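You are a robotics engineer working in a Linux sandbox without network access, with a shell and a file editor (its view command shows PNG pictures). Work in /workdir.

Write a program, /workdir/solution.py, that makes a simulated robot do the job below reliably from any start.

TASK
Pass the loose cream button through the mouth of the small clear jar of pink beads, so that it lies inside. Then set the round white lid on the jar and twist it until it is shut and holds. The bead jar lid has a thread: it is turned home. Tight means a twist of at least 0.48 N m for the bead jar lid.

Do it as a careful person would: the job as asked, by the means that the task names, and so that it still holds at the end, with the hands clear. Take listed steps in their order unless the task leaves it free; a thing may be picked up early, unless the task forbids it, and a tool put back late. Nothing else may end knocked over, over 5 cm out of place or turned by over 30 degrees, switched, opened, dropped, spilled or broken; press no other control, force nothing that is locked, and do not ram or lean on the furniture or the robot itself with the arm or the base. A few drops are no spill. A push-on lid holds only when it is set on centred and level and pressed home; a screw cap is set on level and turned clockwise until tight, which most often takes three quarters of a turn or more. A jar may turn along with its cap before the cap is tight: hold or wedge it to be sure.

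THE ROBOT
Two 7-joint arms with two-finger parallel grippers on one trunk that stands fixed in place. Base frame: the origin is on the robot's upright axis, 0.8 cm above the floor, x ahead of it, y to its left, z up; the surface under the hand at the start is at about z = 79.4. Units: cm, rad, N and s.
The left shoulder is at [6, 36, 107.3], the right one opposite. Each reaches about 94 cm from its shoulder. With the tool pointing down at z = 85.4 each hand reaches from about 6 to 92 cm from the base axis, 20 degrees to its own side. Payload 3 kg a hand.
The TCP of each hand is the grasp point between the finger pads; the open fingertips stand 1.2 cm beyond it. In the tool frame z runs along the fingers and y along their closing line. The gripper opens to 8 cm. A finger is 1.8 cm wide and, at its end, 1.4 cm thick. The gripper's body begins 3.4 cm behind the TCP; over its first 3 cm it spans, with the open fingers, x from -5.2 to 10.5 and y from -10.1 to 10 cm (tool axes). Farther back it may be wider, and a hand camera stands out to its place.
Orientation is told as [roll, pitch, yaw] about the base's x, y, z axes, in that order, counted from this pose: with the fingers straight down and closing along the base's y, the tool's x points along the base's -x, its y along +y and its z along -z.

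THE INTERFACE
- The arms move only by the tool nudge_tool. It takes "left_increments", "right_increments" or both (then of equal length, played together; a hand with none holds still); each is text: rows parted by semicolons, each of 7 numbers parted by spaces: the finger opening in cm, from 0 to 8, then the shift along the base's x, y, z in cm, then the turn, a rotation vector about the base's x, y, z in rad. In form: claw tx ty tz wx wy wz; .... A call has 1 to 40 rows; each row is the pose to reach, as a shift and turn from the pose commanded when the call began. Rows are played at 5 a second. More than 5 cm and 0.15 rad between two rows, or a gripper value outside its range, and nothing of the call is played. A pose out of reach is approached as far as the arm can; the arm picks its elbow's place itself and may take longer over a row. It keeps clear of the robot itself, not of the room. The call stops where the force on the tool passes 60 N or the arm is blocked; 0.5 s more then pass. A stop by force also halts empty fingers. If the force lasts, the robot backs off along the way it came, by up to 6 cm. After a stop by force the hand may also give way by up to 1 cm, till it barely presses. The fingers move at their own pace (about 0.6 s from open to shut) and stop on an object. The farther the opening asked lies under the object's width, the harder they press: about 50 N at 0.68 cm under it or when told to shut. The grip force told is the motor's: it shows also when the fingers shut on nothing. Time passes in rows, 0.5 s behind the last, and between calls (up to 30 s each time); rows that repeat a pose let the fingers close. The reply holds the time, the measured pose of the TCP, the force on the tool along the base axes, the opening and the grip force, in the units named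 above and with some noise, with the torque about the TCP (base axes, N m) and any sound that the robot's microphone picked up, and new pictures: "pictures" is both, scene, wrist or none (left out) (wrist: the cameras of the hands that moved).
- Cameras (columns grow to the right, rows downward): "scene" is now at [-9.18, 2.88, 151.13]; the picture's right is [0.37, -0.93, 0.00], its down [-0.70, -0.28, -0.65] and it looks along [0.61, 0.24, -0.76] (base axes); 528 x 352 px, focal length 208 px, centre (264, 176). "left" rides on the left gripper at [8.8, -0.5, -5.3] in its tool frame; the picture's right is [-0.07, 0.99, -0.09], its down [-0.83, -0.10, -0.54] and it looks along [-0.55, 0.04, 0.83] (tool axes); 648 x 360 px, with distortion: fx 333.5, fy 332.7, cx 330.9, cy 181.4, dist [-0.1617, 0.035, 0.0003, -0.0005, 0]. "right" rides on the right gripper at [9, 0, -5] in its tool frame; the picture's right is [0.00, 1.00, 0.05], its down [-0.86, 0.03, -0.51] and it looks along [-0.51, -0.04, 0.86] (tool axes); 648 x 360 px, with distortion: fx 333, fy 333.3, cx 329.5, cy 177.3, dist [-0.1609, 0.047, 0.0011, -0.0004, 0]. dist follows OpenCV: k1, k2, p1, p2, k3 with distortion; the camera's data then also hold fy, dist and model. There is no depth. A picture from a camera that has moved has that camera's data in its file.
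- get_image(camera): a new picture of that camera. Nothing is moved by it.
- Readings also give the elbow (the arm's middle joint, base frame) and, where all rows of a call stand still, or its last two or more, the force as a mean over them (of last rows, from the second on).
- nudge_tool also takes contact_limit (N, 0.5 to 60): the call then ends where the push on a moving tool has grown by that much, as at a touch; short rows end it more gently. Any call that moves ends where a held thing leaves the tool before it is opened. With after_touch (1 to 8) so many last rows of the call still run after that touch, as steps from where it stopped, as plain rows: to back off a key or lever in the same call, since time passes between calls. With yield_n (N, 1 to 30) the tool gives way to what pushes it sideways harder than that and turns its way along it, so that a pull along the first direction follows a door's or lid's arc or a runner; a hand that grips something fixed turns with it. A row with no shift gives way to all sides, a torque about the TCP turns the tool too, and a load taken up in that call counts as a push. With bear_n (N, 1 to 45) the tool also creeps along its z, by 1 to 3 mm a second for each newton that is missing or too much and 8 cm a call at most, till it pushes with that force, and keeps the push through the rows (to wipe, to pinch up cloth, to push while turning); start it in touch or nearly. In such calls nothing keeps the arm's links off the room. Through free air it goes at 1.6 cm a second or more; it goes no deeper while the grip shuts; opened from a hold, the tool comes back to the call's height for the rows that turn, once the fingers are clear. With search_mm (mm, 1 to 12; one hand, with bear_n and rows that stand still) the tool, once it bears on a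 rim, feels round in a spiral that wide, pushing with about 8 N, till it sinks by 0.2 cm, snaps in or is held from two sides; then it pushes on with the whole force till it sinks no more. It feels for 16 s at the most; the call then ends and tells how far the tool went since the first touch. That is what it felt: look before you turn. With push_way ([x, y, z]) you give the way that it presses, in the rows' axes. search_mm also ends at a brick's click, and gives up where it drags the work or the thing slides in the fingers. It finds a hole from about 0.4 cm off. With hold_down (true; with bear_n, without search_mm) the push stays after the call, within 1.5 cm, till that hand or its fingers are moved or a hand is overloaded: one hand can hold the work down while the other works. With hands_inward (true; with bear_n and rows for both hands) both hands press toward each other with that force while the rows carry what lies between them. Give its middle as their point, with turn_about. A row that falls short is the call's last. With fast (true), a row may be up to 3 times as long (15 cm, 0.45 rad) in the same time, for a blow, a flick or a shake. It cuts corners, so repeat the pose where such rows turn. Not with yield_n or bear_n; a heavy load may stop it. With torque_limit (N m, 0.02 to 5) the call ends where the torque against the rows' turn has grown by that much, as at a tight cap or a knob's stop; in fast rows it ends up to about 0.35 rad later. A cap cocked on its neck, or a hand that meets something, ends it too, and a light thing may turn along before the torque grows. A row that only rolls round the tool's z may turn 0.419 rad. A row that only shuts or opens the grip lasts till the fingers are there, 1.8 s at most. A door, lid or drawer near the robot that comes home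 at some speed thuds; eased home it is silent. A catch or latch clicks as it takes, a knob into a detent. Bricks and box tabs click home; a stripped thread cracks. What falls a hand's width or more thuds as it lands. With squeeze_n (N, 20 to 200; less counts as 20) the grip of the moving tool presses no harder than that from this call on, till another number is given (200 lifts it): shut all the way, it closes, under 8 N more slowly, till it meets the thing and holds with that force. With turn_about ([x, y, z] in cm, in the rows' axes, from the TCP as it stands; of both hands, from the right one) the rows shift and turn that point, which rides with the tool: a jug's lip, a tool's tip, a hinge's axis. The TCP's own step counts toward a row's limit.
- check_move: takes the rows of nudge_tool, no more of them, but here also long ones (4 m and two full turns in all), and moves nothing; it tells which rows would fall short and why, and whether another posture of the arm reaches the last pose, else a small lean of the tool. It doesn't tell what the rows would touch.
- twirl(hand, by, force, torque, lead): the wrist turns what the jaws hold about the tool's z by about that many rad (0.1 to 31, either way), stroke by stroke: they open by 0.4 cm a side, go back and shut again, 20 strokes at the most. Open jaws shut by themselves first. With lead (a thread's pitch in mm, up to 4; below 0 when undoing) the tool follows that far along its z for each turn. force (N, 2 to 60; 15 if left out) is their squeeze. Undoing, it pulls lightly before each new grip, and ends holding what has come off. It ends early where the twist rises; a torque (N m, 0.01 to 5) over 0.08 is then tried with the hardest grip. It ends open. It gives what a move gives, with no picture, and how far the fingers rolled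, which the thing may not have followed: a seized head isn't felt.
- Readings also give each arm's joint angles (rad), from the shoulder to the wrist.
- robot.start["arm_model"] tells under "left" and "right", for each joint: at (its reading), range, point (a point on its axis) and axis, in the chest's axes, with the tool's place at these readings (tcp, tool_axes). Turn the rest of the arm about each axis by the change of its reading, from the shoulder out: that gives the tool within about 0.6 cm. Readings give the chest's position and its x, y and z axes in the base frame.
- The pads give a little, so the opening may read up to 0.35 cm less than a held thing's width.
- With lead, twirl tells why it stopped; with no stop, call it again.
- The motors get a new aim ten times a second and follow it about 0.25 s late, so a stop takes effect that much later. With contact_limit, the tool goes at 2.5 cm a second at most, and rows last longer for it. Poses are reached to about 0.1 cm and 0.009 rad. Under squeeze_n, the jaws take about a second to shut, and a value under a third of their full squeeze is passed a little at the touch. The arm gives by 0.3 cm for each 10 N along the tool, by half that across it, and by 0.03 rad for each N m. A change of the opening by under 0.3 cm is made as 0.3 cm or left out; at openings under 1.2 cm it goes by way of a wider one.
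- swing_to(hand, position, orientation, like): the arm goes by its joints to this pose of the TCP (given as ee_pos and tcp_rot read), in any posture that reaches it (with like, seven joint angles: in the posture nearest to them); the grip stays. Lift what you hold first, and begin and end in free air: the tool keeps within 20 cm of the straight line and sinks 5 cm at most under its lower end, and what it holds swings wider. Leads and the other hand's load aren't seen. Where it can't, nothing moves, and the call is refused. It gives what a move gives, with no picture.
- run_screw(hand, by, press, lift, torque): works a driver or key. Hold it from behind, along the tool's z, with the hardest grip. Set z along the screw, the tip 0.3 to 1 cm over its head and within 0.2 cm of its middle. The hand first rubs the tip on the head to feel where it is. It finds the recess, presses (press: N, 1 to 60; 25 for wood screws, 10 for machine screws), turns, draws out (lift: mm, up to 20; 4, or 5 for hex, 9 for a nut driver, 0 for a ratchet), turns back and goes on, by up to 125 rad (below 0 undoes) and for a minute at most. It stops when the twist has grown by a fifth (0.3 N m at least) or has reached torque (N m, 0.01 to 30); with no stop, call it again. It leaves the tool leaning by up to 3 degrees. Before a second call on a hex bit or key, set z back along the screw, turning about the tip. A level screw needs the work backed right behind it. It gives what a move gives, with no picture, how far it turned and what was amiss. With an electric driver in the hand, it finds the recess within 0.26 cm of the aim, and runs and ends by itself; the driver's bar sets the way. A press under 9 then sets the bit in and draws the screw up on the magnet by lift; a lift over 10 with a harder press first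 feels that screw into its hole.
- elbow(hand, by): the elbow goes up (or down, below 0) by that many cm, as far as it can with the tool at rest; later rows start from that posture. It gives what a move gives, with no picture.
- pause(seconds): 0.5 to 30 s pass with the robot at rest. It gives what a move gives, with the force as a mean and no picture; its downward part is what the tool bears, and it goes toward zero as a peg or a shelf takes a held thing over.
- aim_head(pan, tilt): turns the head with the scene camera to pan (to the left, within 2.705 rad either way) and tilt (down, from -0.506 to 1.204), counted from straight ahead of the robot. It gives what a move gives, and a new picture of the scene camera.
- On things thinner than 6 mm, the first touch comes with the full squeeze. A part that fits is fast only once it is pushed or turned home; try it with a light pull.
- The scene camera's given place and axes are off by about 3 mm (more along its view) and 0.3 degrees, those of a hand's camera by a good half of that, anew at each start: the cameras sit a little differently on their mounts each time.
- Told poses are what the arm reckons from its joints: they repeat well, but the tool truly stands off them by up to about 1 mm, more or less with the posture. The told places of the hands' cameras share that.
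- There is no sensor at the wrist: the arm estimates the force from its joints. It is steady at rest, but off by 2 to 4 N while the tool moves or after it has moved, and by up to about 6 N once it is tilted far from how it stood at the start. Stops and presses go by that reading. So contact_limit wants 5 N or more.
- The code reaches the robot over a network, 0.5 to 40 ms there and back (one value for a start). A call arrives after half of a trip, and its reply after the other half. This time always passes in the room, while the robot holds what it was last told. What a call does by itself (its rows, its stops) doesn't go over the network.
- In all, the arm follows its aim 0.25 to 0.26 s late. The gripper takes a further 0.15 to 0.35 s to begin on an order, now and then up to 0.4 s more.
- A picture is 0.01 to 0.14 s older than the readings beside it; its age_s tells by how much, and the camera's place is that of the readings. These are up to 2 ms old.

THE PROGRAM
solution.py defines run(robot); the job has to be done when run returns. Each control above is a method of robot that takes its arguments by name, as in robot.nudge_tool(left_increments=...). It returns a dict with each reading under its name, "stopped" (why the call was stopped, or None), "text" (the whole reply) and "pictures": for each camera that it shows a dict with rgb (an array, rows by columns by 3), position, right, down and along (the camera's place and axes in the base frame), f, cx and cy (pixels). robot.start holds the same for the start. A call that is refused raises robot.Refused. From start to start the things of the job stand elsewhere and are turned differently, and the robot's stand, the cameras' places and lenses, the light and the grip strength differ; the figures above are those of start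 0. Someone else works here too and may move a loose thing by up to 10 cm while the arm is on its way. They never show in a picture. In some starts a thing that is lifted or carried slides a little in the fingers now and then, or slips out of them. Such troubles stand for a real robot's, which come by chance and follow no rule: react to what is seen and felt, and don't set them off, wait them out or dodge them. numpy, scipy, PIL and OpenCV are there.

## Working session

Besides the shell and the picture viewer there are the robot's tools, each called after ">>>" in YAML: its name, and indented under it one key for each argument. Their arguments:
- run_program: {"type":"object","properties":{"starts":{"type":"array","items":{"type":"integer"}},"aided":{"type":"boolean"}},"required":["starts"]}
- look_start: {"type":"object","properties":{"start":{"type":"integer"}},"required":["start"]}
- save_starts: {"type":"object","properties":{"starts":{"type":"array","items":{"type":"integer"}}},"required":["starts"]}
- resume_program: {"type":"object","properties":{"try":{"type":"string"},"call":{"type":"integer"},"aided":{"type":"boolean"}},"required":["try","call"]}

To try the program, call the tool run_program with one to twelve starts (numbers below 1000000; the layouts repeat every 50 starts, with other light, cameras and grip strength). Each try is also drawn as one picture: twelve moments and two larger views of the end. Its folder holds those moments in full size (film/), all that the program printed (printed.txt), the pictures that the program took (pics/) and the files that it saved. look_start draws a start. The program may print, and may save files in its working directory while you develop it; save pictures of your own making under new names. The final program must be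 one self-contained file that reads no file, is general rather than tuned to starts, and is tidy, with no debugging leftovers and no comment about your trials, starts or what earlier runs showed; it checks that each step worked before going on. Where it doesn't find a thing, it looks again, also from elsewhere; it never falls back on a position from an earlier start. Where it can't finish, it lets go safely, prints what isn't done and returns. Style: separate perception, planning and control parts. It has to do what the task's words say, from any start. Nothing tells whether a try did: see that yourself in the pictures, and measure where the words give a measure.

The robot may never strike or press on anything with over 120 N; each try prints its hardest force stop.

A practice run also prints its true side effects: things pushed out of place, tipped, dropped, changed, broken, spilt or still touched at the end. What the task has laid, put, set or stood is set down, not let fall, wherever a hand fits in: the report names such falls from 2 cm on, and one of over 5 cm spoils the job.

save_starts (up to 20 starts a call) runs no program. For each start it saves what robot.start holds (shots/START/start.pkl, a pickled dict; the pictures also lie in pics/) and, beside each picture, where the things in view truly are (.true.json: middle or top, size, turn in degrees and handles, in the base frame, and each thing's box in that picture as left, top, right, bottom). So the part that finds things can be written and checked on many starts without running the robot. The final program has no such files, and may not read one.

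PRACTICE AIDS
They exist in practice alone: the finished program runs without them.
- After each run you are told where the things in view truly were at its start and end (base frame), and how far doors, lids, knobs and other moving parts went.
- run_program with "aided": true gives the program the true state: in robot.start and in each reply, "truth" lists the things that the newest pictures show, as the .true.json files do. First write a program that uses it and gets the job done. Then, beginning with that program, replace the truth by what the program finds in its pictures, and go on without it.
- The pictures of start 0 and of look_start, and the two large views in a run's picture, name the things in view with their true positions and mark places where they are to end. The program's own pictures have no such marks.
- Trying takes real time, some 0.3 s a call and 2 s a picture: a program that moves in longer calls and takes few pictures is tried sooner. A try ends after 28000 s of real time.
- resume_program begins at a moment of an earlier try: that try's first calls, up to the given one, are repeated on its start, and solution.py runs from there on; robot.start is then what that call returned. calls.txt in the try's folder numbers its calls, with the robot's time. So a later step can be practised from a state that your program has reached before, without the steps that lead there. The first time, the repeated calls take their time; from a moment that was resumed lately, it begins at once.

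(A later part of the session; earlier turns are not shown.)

>>> run_program:
  starts: [2,3,4,6]
  aided: true

```text
start 2: the program ran to its end; ended at 395 s after 272 calls; force stops 0; side effects: none; picture: runs/021_start2/film.png
truly, at the start (base frame, cm): button middle [65.8, 27.2, 82.2], turned 150.0 degrees; bead jar top [66.7, 5.7, 82.4], turned -29.0 degrees; bead jar middle [66.7, 5.7, 85.5], turned -29.0 degrees; tumbler middle [53.6, 21.9, 86.6], turned -18.0 degrees; bead jar lid middle [59.8, -15.4, 82.6], turned -113.0 degrees
truly, at the end (base frame, cm): button middle [67.6, 5.5, 85.5], turned 50.0 degrees; bead jar top [67.0, 5.4, 82.4], turned -69.0 degrees; bead jar middle [67.0, 5.4, 85.5], turned -69.0 degrees
truly, parts that move: red ink pad lid turns from 0 (shut) to 118 (open) degrees: -0 at the start, -0 to -0 on the way, -0 at the end; stamp positioner lid turns from 0 (shut) to 174 (open) degrees: -0 at the start, -0 to -0 on the way, -0 at the end; tea stamp case lid turns from 0 (shut) to 90 (open) degrees: -0 at the start, -0 to -0 on the way, -0 at the end; tea stamp case sleeve turns from 0 (shut) to 5 (open) degrees: -0 at the start, -0 to -0 on the way, -0 at the end; month stamp case spine turns from 0 (shut) to 90 (open) degrees: -0 at the start, -0 to -0 on the way, -0 at the end; month stamp case lid turns from 0 (shut) to 90 (open) degrees: -0 at the start, -0 to -0 on the way, -0 at the end; tea stamp case spine turns from 0 (shut) to 90 (open) degrees: -0 at the start, -0 to -0 on the way, -0 at the end; month stamp case sleeve turns from 0 (shut) to 5 (open) degrees: 0 at the start, 0 to 0 on the way, 0 at the end
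] z 82.06 88.74 [82.0, 89.1] [0.1  0.12]
   locate button err [-0.05  0.02] dia 2.22 [2.4, 2.3, 0.4] z 82.06 82.41 [82.0, 82.4] [0.1  0.12]
   grasp left -0.17 -2.18 0.35
   in place button [0.21 0.03]
   mouth 0.52 [0.01 0.03]
   locate jar err [ 0.03 -0.07] dia 5.3 [5.6, 5.6, 7.1] z 82.06 88.74 [82.0, 89.1] [0.1  0.12]
   in place jar [-0.33 -0.14]
   rim jar err [0.03 0.03] dia 5.3 [5.6, 5.6, 7.1] z 82.06 89.13 [82.0, 89.1] 82.06
   mouth 0.51 [0.   0.06]
   locate jar err [0.03 0.05] dia 5.3 [5.6, 5.6, 7.1] z 82.06 89.13 [82.0, 89.1] [0.1  0.12]
   button area 0.96
   ok: putting the button into the jar 160.0
   locate lid err [-0.08  0.  ] dia 5.58 [5.6, 5.6, 1.3] z 82.06 83.28 [82.0, 83.3] [-0.02 -0.01]
   grasp right 1.99 0.44 0.0
   in place lid [-0.04 -0.04]
   mouth 0.49 [0.03 0.04]
   locate jar err [0.03 0.01] dia 5.65 [5.6, 5.6, 7.1] z 82.06 89.13 [82.0, 89.1] [-0.02 -0.01]
   in place jar [-0.05  0.32]
   touch [ 0.   -0.    0.07]
   felt round [ 0.13  0.07 -0.57] stopped in row 3 (right hand): it sank and bears again, or is held from two sides; the commanded pose is now the measured one
   shift [0.18299999833106995, 0.039000000804662704, 0.11800000071525574]
   lid below rim 0.65
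   ok: setting the lid on the jar 226.8
   locate lid err [-0.1  -0.05] dia 5.54 [5.6, 5.6, 1.3] z 88.48 89.78 [88.5, 89.7] [-0.02 -0.01]
   stroke [ 0.08 -0.01 -0.17] [-0.1 -0.2 13.4]
   shift [0.1379999965429306, 0.02800000086426735, 0.08799999952316284]
   stroke [ 0.08 -0.14 -0.14] [ 1.9  1.7 13.8]
   shift [0.15199999511241913, 0.029999999329447746, 0.11999999731779099]
Setback in turning the lid home: the right hand falls short of its goal
   locate lid err [ 0.01 -0.05] dia 5.55 [5.6, 5.6, 1.3] z 88.17 89.47 [88.2, 89.5] [-0.02 -0.01]
   lid below rim 0.95
   ok: turning the lid home 291.8
   locate lid err [ 0.03 -0.04] dia 5.55 [5.6, 5.6, 1.3] z 88.18 89.48 [88.2, 89.5] [-0.02 -0.01]
   plan 1.53 right [-2.17  1.22  0.45 86.05 -2.17 -0.87  0.33 89.68]
   in place lid [-0.06 -0.03]
0.08/0.28 0.09/0.23 0.14/0.21 0.18/0.13 0.18/0.29 0.28/0.30 0.38/0.32 0.37/0.32 0.32/0.31 0.32/0.19 0.46/0.21 0.52/0.24 0.42/0.38 0.44/0.43 0.51/0.38 5.46 5.48 49.9 [0.5 2.5 0.5]
0.47/0.41 0.47/0.35 0.49/0.46 0.68/0.65 0.81/0.84 5.46 5.48 50.1 [ 0.8  1.6 -1.3]
   shift [0.14499999582767487, 0.01600000075995922, 0.10899999737739563]
   in place lid [-0.1   0.01]
The lid is tightened with 0.81 N m.
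   ok: tightening the lid 385.1
   ok: taking the hands away 395.1
The job is done.

start 3: the program ran to its end; ended at 422 s after 287 calls; force stops 0; side effects: none; picture: runs/021_start3/film.png
truly, at the start (base frame, cm): button middle [27.7, 22.0, 80.5], turned 26.0 degrees; bead jar top [27.2, -2.5, 80.8], turned -83.0 degrees; bead jar middle [27.2, -2.5, 83.8], turned -83.0 degrees; bead jar lid middle [39.6, -27.5, 81.0], turned -123.0 degrees; garden stamp case middle [65.8, 33.2, 80.9], turned -94.0 degrees; tea stamp case spine middle [76.8, 12.7, 81.8], turned to -0.0 degrees (shut 0.0, open 90.0); tea stamp case sleeve middle [76.1, 5.7, 82.5], turned to -0.0 degrees (shut 0.0, open 5.0); tea stamp case lid middle [76.1, 5.2, 82.3], turned to -0.0 degrees (shut 0.0, open 90.0); tea stamp case middle [76.1, 5.6, 81.4], turned -96.0 degrees; garden stamp case spine middle [66.4, 41.2, 80.7], turned to 90.0 degrees (shut 0.0, open 90.0); grid paper pad middle [66.5, -8.4, 80.8], turned -96.0 degrees; month stamp case spine middle [73.7, -18.8, 81.8], turned to -0.0 degrees (shut 0.0, open 90.0); moth stamp middle [83.8, 32.8, 80.7], turned -98.0 degrees; December stamp middle [71.7, -10.1, 81.5], turned -137.0 degrees; round greeting stamp middle [55.7, -52.7, 81.1], turned 84.0 degrees; sailboat stamp middle [73.4, -11.8, 82.1], turned 43.0 degrees
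truly, at the end (base frame, cm): bead jar middle [27.6, -2.5, 83.8], turned -124.0 degrees; tumbler middle [43.7, 44.5, 85.5], turned 115.0 degrees; stamp positioner lid middle [55.1, -54.2, 81.6], turned to -0.0 degrees (shut 0.0, open 174.0); round greeting stamp middle [55.7, -52.7, 81.1], turned 84.0 degrees; stamp positioner middle [55.9, -54.3, 80.9], turned -96.0 degrees; red ink pad lid middle [49.9, -70.3, 81.9], turned to -0.0 degrees (shut 0.0, open 118.0)
truly, parts that move: tea stamp case spine turns from 0 (shut) to 90 (open) degrees: -0 at the start, -0 to -0 on the way, -0 at the end; tea stamp case sleeve turns from 0 (shut) to 5 (open) degrees: -0 at the start, -0 to -0 on the way, -0 at the end; tea stamp case lid turns from 0 (shut) to 90 (open) degrees: -0 at the start, -0 to -0 on the way, -0 at the end; garden stamp case spine turns from 0 (shut) to 90 (open) degrees: 90 at the start, 90 to 90 on the way, 90 at the end; month stamp case spine turns from 0 (shut) to 90 (open) degrees: -0 at the start, -0 to -0 on the way, -0 at the end; stamp positioner lid turns from 0 (shut) to 174 (open) degrees: -0 at the start, -0 to -0 on the way, -0 at the end; red ink pad lid turns from 0 (shut) to 118 (open) degrees: -0 at the start, -0 to -0 on the way, -0 at the end; garden stamp case sleeve turns from 0 (shut) to 5 (open) degrees: -0 at the start, -0 to -0 on the way, -0 at the end
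-0.03]
   locate jar err [0.02 0.01] dia 5.3 [5.5, 5.4, 6.9] z 80.37 87.05 [80.3, 87.3] [-0.04 -0.19]
   button area 0.0
   survey 80.37 [('button', array([30.72, -0.18])), ('lid', array([ 39.45, -27.6 ])), ('jar', array([27.22, -2.49])), ('glass', array([43.8, 44.4]))]
   mouth 0.49 [0.11 0.01]
   locate jar err [0.03 0.03] dia 5.3 [5.5, 5.4, 6.9] z 80.37 87.05 [80.3, 87.3] [-0.04 -0.19]
   locate button err [-0.08 -0.01] dia 2.26 [2.3, 2.3, 0.4] z 80.37 80.72 [80.3, 80.7] [-0.04 -0.19]
   grasp right -0.95 0.59 0.5
   in place button [ 0.3  -0.08]
   mouth 0.49 [0.11 0.01]
   locate jar err [0.   0.03] dia 5.3 [5.5, 5.4, 6.9] z 80.37 87.05 [80.3, 87.3] [-0.04 -0.19]
   in place jar [ 0.11 -0.43]
   rim jar err [-0.1  -0.07] dia 5.3 [5.5, 5.4, 6.9] z 80.37 87.3 [80.3, 87.3] 80.37194870902151
   mouth 0.48 [ 0.1 -0. ]
   locate jar err [-0.06 -0.03] dia 5.3 [5.5, 5.4, 6.9] z 80.37 87.3 [80.3, 87.3] [-0.04 -0.19]
   button area 1.1
   ok: putting the button into the jar 217.1
   locate lid err [-0.04 -0.02] dia 5.67 [5.5, 5.5, 1.3] z 80.37 81.59 [80.3, 81.6] [-0.04 -0.19]
   grasp right 1.99 0.32 0.0
   in place lid [ 0.36 -0.15]
   mouth 0.47 [ 0.12 -0.  ]
   locate jar err [-0.05 -0.05] dia 5.54 [5.5, 5.4, 6.9] z 80.37 87.3 [80.3, 87.3] [-0.04 -0.19]
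   in place jar [-0.34 -0.19]
   touch [ 0.01  0.02 -0.62]
   shift [0.14900000393390656, 0.024000000208616257, 0.26499998569488525]
   lid below rim 0.64
   ok: setting the lid on the jar 267.4
   locate lid err [-0.03 -0.04] dia 5.71 [5.5, 5.5, 1.3] z 86.65 87.93 [86.7, 87.9] [-0.04 -0.19]
   stroke [ 0.03  0.   -0.17] [-3.3 -0.8 13.2]
   shift [0.14900000393390656, 0.04800000041723251, 0.1770000010728836]
   stroke [ 0.02 -0.05 -0.13] [ 1.6 -0.7 14.3]
   shift [0.12600000202655792, 0.061000000685453415, 0.28700000047683716]
   lid below rim 0.92
   ok: turning the lid home 328.3
   locate lid err [ 0.03 -0.06] dia 5.72 [5.5, 5.5, 1.3] z 86.37 87.65 [86.4, 87.6] [-0.04 -0.19]
   plan 1.29 left [ 1.57  1.22  0.45 84.36  1.89 -0.87  0.33 87.86]
   in place lid [-0.    0.36]
0.08/0.06 0.07/-0.02 0.11/0.18 0.10/0.07 0.11/0.18 0.12/0.12 0.15/0.18 0.17/0.08 0.13/0.05 0.23/0.21 0.22/0.24 0.24/0.21 5.34 5.38 62.7 [-1.4 -3.1  0.3]
0.27/0.30 0.53/0.61 0.68/0.89 0.86/1.08 5.34 5.36 63.0 [-0.7 -2.3  0.4]
   shift [0.3179999887943268, 0.00800000037997961, 0.367000013589859]
   in place lid [0.04 0.38]
The lid is tightened with 0.86 N m.
   ok: tightening the lid 412.4
   ok: taking the hands away 422.0
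The job is done.

start 4: the program ran to its end; ended at 279 s after 189 calls; force stops 0; side effects: none; picture: runs/021_start4/film.png
truly, at the start (base frame, cm): button middle [48.4, -22.2, 81.5], turned 174.0 degrees; bead jar top [42.4, -18.5, 81.7], turned 55.0 degrees; bead jar middle [42.4, -18.5, 84.8], turned 55.0 degrees; bead jar lid middle [35.0, -52.6, 81.9], turned -100.0 degrees; tumbler middle [63.4, -18.8, 86.0], turned 55.0 degrees
truly, at the end (base frame, cm): button middle [43.1, -18.6, 84.6], turned 83.0 degrees; bead jar top [42.8, -18.6, 81.7], turned 38.0 degrees; bead jar middle [42.8, -18.6, 84.8], turned 38.0 degrees; bead jar lid middle [42.8, -18.6, 88.0], turned -73.0 degrees
truly, parts that move: month stamp case spine turns from 0 (shut) to 90 (open) degrees: -0 at the start, -0 to -0 on the way, -0 at the end; month stamp case lid turns from 0 (shut) to 90 (open) degrees: -0 at the start, -0 to -0 on the way, -0 at the end; tea stamp case lid turns from 0 (shut) to 90 (open) degrees: -0 at the start, -0 to -0 on the way, -0 at the end; tea stamp case sleeve turns from 0 (shut) to 5 (open) degrees: -0 at the start, -0 to -0 on the way, -0 at the end; month stamp case sleeve turns from 0 (shut) to 5 (open) degrees: 0 at the start, 0 to 0 on the way, 0 at the end; stamp positioner lid turns from 0 (shut) to 174 (open) degrees: -0 at the start, -0 to -0 on the way, -0 at the end; red ink pad lid turns from 0 (shut) to 118 (open) degrees: -0 at the start, -0 to -0 on the way, -0 at the end
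   survey 81.08 [('button', array([ 48.22, -21.94])), ('lid', array([ 34.82, -52.14])), ('jar', array([ 42.38, -18.11])), ('glass', array([ 63.2, -18.6]))]
   mouth 0.41 [-0.04 -0.09]
   mouth 0.44 [ 0.04 -0.02]
   locate jar err [-0.04  0.02] dia 5.3 [5.5, 5.5, 7.0] z 81.08 87.76 [81.3, 88.3] [-0.09  0.25]
   locate button err [-0.04  0.04] dia 2.25 [2.3, 2.3, 0.4] z 81.08 81.41 [81.3, 81.7] [-0.09  0.25]
   grasp right 0.88 0.09 0.0
   in place button [0.03 0.21]
   mouth 0.44 [-0.07 -0.2 ]
   locate jar err [-0.05  0.01] dia 5.3 [5.5, 5.5, 7.0] z 81.34 88.02 [81.3, 88.3] [-0.09  0.25]
   in place jar [0.16 0.1 ]
   rim jar err [-0.05  0.01] dia 5.3 [5.5, 5.5, 7.0] z 81.34 88.33 [81.3, 88.3] 81.33730540404596
   mouth 0.42 [-0.13 -0.17]
   locate jar err [-0.06 -0.01] dia 5.3 [5.5, 5.5, 7.0] z 81.34 88.33 [81.3, 88.3] [-0.09  0.25]
   button area 0.95
   ok: putting the button into the jar 95.8
   locate lid err [0.01 0.04] dia 5.48 [5.5, 5.5, 1.3] z 81.34 82.56 [81.3, 82.6] [-0.09  0.25]
   grasp right 1.99 -0.45 0.0
   in place lid [-0.09  0.25]
   mouth 0.42 [-0.09 -0.19]
   locate jar err [-0.06 -0.03] dia 5.55 [5.5, 5.5, 7.0] z 81.34 88.33 [81.3, 88.3] [-0.09  0.25]
   in place jar [0.09 0.5 ]
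   touch [ 0.06  0.03 -0.59]
   shift [0.32600000500679016, 0.04899999871850014, 0.20600000023841858]
   lid below rim 0.65
   ok: setting the lid on the jar 145.3
   locate lid err [-0.01  0.06] dia 5.43 [5.5, 5.5, 1.3] z 87.68 88.96 [87.6, 88.9] [-0.09  0.25]
   stroke [ 0.09  0.04 -0.18] [ 2.3 -0.9 13.1]
   shift [0.27799999713897705, 0.09799999743700027, 0.15700000524520874]
   stroke [ 0.03 -0.07 -0.17] [ 1.5  0.  14.4]
   shift [0.30399999022483826, 0.11500000208616257, 0.1889999955892563]
   lid below rim 0.97
   ok: turning the lid home 204.6
   locate lid err [-0.01  0.05] dia 5.43 [5.5, 5.5, 1.3] z 87.36 88.64 [87.3, 88.6] [-0.09  0.25]
   plan 1.84 left [ 1.57  1.22  0.45 85.32  1.57 -0.87  0.33 88.85]
   in place lid [-0.07 -0.  ]
0.58/0.41 0.65/0.69 0.81/0.78 1.04/0.92 5.28 5.42 54.3 [ 1.1  1.3 -0.8]
   shift [0.2409999966621399, 0.012000000104308128, 0.20900000631809235]
   in place lid [-0.09  0.01]
The lid is tightened with 0.92 N m.
   ok: tightening the lid 269.6
   ok: taking the hands away 278.7
The job is done.

start 6: the program ran to its end; ended at 314 s after 211 calls; force stops 0; side effects: none; picture: runs/021_start6/film.png
truly, at the start (base frame, cm): button middle [50.6, -6.0, 79.9], turned 55.0 degrees; bead jar top [51.5, -0.1, 80.1], turned 58.0 degrees; bead jar middle [51.5, -0.1, 83.1], turned 58.0 degrees; tumbler middle [62.4, -24.9, 84.7], turned 102.0 degrees; bead jar lid middle [53.6, -15.9, 80.3], turned -90.0 degrees; stamp positioner lid middle [80.5, -44.7, 80.9], turned to -0.0 degrees (shut 0.0, open 174.0); round greeting stamp middle [80.9, -43.1, 80.4], turned 91.0 degrees; stamp positioner middle [81.4, -44.7, 80.3], turned -89.0 degrees; garden stamp case middle [80.4, 43.3, 80.3], turned -87.0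 degrees; grid paper pad middle [86.2, 2.1, 80.1], turned -89.0 degrees; red ink pad lid middle [77.4, -61.3, 81.3], turned to -0.0 degrees (shut 0.0, open 118.0); red ink pad middle [77.5, -61.3, 80.4], turned -80.0 degrees; tea stamp case sleeve middle [94.0, 17.3, 81.8], turned to -0.0 degrees (shut 0.0, open 5.0); tea stamp case lid middle [94.0, 16.8, 81.6], turned to -0.0 degrees (shut 0.0, open 90.0); tea stamp case spine middle [93.8, 24.3, 81.1], turned to -0.0 degrees (shut 0.0, open 90.0)
truly, at the end (base frame, cm): button middle [52.4, 0.0, 83.1], turned 83.0 degrees; bead jar top [51.8, -0.1, 80.1], turned 41.0 degrees; bead jar middle [51.8, -0.1, 83.1], turned 41.0 degrees
truly, parts that move: stamp positioner lid turns from 0 (shut) to 174 (open) degrees: -0 at the start, -0 to -0 on the way, -0 at the end; red ink pad lid turns from 0 (shut) to 118 (open) degrees: -0 at the start, -0 to -0 on the way, -0 at the end; tea stamp case sleeve turns from 0 (shut) to 5 (open) degrees: -0 at the start, -0 to -0 on the way, -0 at the end; tea stamp case lid turns from 0 (shut) to 90 (open) degrees: -0 at the start, -0 to -0 on the way, -0 at the end; tea stamp case spine turns from 0 (shut) to 90 (open) degrees: -0 at the start, -0 to -0 on the way, -0 at the end; month stamp case spine turns from 0 (shut) to 90 (open) degrees: -0 at the start, -0 to -0 on the way, -0 at the end
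 ('glass', array([ 62.4, -25. ]))]
   mouth 0.5 [ 0.07 -0.04]
   mouth 0.52 [0.19 0.05]
   locate jar err [ 0.04 -0.02] dia 5.3 [5.5, 5.4, 6.9] z 79.46 86.13 [79.7, 86.6] [ 0.13 -0.05]
   locate button err [-0.02  0.04] dia 2.2 [2.3, 2.2, 0.4] z 79.46 79.79 [79.7, 80.0] [ 0.13 -0.05]
   grasp left 0.77 -1.65 0.35
   in place button None
Setback in putting the button into the jar: the button is no longer under the fingers
   mouth 0.53 [ 0.16 -0.03]
   locate jar err [ 0.01 -0.04] dia 5.3 [5.5, 5.4, 6.9] z 79.46 86.13 [79.7, 86.6] [ 0.13 -0.05]
   locate button err [-0.02  0.03] dia 2.19 [2.3, 2.2, 0.4] z 79.46 79.79 [79.7, 80.0] [ 0.13 -0.05]
   grasp left 1.82 0.02 0.0
   in place button [ 0.19 -0.09]
   mouth 0.49 [ 0.08 -0.1 ]
   locate jar err [ 0.04 -0.06] dia 5.3 [5.5, 5.4, 6.9] z 79.68 86.36 [79.7, 86.6] [ 0.13 -0.05]
   in place jar [0.09 0.05]
   rim jar err [-0.06  0.04] dia 5.3 [5.5, 5.4, 6.9] z 79.68 86.6 [79.7, 86.6] 79.68372945132982
   mouth 0.48 [ 0.06 -0.09]
   locate jar err [-0.07  0.02] dia 5.3 [5.5, 5.4, 6.9] z 79.68 86.6 [79.7, 86.6] [ 0.13 -0.05]
   button area 0.97
   ok: putting the button into the jar 121.4
   locate lid err [0.03 0.03] dia 5.45 [5.5, 5.5, 1.3] z 79.68 80.9 [79.7, 80.9] [-0.04 -0.06]
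   grasp right 1.86 -0.28 0.0
   in place lid [-0.17 -0.02]
   mouth 0.47 [ 0.11 -0.04]
   locate jar err [0.   0.04] dia 5.5 [5.5, 5.4, 6.9] z 79.68 86.6 [79.7, 86.6] [-0.04 -0.06]
   in place jar [-0.44  0.32]
   touch [-0.03 -0.05 -0.57]
   shift [0.24899999797344208, 0.05299999937415123, 0.1899999976158142]
   lid below rim 0.62
   ok: setting the lid on the jar 182.1
   locate lid err [0.05 0.03] dia 5.42 [5.5, 5.5, 1.3] z 85.98 87.25 [86.0, 87.2] [-0.04 -0.06]
   stroke [ 0.    0.   -0.16] [ 0.5 -0.9 12.3]
   shift [0.24300000071525574, 0.03999999910593033, 0.20800000429153442]
   stroke [ 0.07 -0.07 -0.13] [ 1.  -2.4 15.8]
   shift [0.2460000067949295, 0.05000000074505806, 0.21699999272823334]
   lid below rim 0.93
   ok: turning the lid home 241.6
   locate lid err [0.02 0.04] dia 5.4 [5.5, 5.5, 1.3] z 85.67 86.94 [85.7, 86.9] [-0.04 -0.06]
   plan 1.67 left [ 1.87  1.22  0.45 83.67  1.87 -0.87  0.33 87.15]
   in place lid [-0.06  0.15]
0.42/0.37 0.67/0.52 0.66/0.58 0.86/0.83 5.34 5.39 35.1 [-2.9 -1.8  2. ]
   shift [0.23800000548362732, 0.01899999938905239, 0.26100000739097595]
   in place lid [-0.03  0.19]
The lid is tightened with 0.83 N m.
   ok: tightening the lid 304.6
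   ok: taking the hands away 314.2
The job is done.
```

```bash
cd /workdir && wc -l src/* && cat src/a_head.py
```

```text
  164 src/a_head.py
  319 src/b_perc.py
  182 src/c_plan.py
  553 src/d_ctrl.py
   81 src/z_dev.py
 1299 total
"""Put the cream button into the bead jar, then screw the white lid on tight.

The hands' cameras find the things. One hand lets the button in at the jar's
mouth, one seats the lid and turns it home; then one hand holds the jar from
the side while the other tightens the lid against a measured twist.

Units are cm, rad, N and N m, in the robot's base frame. The file has four
parts: geometry, perception, planning and control.
"""
from dataclasses import dataclass, field, replace
from itertools import product

import cv2
import numpy as np
from scipy import ndimage, optimize
from scipy.spatial.transform import Rotation

# =============================================================================
# Geometry
# =============================================================================

UP = np.array([0.0, 0.0, 1.0])
FINGERS_DOWN = np.diag([-1.0, 1.0, -1.0])
FINGERTIP = 1.2                 # beyond the TCP
PAD_HALF_WIDTH = 0.9
WIDE_OPEN = 8.0
WORK_AREA = ((12.0, -75.0), (88.0, 75.0))
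CROSSING_HEIGHT = 9.5           # above the table; clears the jar wherever it stands
LID_GRIP_DEPTH = 0.9            # of the fingertips below the lid's top
PAD_GIVE = 0.13                 # a held thing is this much wider than the opening reads
NECK_DEPTH = 0.6                # a centred lid sinks this far over the neck before it is turned
TURN_HOME = 5.0                 # a little over three quarters of a turn
TWIST_STROKE = 0.36             # turn of the tightening hand in one grip
TWIST_ENOUGH = 0.6              # the 0.48 N m asked for, and the error of the reading
TWIST_AIM = 0.8
ATTEMPTS = 8                    # at each step
SURVEY_SHIFTS = ((0, 0, 0), (6, 5, -5), (-3, -5, -8))

# Rough radii, used until a thing has been measured.
ROUGH_RADIUS = {"button": 1.1, "lid": 2.65, "jar": 2.65}
# Heights as multiples of the thing's radius; the jar is as wide as its lid.
HEIGHT_PER_RADIUS = {"button": 0.3, "lid": 0.46, "jar": 2.52}


def heading(angle):
    return np.array([np.cos(angle), np.sin(angle), 0.0])


def spokes(count):
    """Level unit vectors, evenly spread round the circle."""
    return np.array([heading(2 * np.pi * k / count) for k in range(count)])


def at(xy, z):
    return np.array([xy[0], xy[1], z])


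def level_distance(a, b):
    return float(np.hypot(a[0] - b[0], a[1] - b[1]))


@dataclass(frozen=True)
class Pose:
    """A tool pose whose closing line is level.

    yaw is not wrapped, so it also tells which way round the wrist has gone.
    lean tips the tool about the closing line; above 0 the camera rises.
    """
    position: np.ndarray
    yaw: float
    lean: float = 0.0

    @classmethod
    def placing(cls, tool_point, target, yaw, lean=0.0):
        """The pose that puts a point of the tool frame at `target`."""
        pose = cls(np.array(target, float), yaw, lean)
        return pose.shifted(-pose.axes @ tool_point)

    @property
    def axes(self):
        return Rotation.from_euler("yz", [self.lean, self.yaw]).as_matrix() @ FINGERS_DOWN

    @property
    def fingertip_height(self):
        return self.position[2] - FINGERTIP * np.cos(self.lean) - PAD_HALF_WIDTH * abs(np.sin(self.lean))

    def shifted(self, shift):
        return replace(self, position=self.position + shift)

    def at_height(self, z):
        return replace(self, position=at(self.position, z))

    def to_base(self, tool_points):
        return self.position + np.asarray(tool_points) @ self.axes.T

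    def steps_to(self, goal, stride, turn):
        """Evenly spaced poses from here to `goal`, without this one."""
        shift, yaw, lean = goal.position - self.position, goal.yaw - self.yaw, goal.lean - self.lean
        count = int(np.ceil(max(np.linalg.norm(shift) / stride, np.hypot(yaw, lean) / turn, 1)))
        return [Pose(self.position + part * shift, self.yaw + part * yaw, self.lean + part * lean)
                for part in np.arange(1, count + 1) / count]


@dataclass
class Thing:
    """An upright cylinder."""
    kind: str
    xy: np.ndarray
    radius: float
    foot: float
    height: float

    @classmethod
    def of_kind(cls, kind, xy, foot, radius=None):
        radius = radius or ROUGH_RADIUS[kind]
        return cls(kind, np.array(xy[:2]), radius, foot, HEIGHT_PER_RADIUS[kind] * radius)

    @property
    def top(self):
        return self.foot + self.height

    @property
    def opening(self):
        """How far the fingers open to go round the thing."""
        return min(2 * self.radius + 1.8, WIDE_OPEN)

    def resize(self, radius):
        self.radius, self.height = radius, HEIGHT_PER_RADIUS[self.kind] * radius


@dataclass
class Scene:
    """What is known of the table and of the things on it."""
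    table: float = None
    button: Thing = None
    lid: Thing = None
    jar: Thing = None
    glasses: list = field(default_factory=list)
    lost: dict = field(default_factory=dict)
    lid_seated: bool = False

    def lose(self, thing):
        """Forget where a thing is, but not its size."""
        self.lost[thing.kind] = thing
        setattr(self, thing.kind, None)

    def model(self, kind):
        """What to look for when a thing's place is not known."""
        thing = self.lost.get(kind) or Thing.of_kind(kind, (0, 0), self.table)
        return thing if kind == "lid" and self.lid_seated else replace(thing, foot=self.table)

    def shift_level(self, by):
        """Correct the height of the table and of all that is on it."""
        self.table += by
        for thing in self.obstacles():
            thing.foot += by

    def obstacles(self):
        return [thing for thing in (self.button, self.lid, self.jar, *self.glasses) if thing]

    def beside(self, thing):
        """The obstacles other than the thing itself and what it lies on or in."""
        return [other for other in self.obstacles()
                if level_distance(other.xy, thing.xy) > max(other.radius, thing.radius)]
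```

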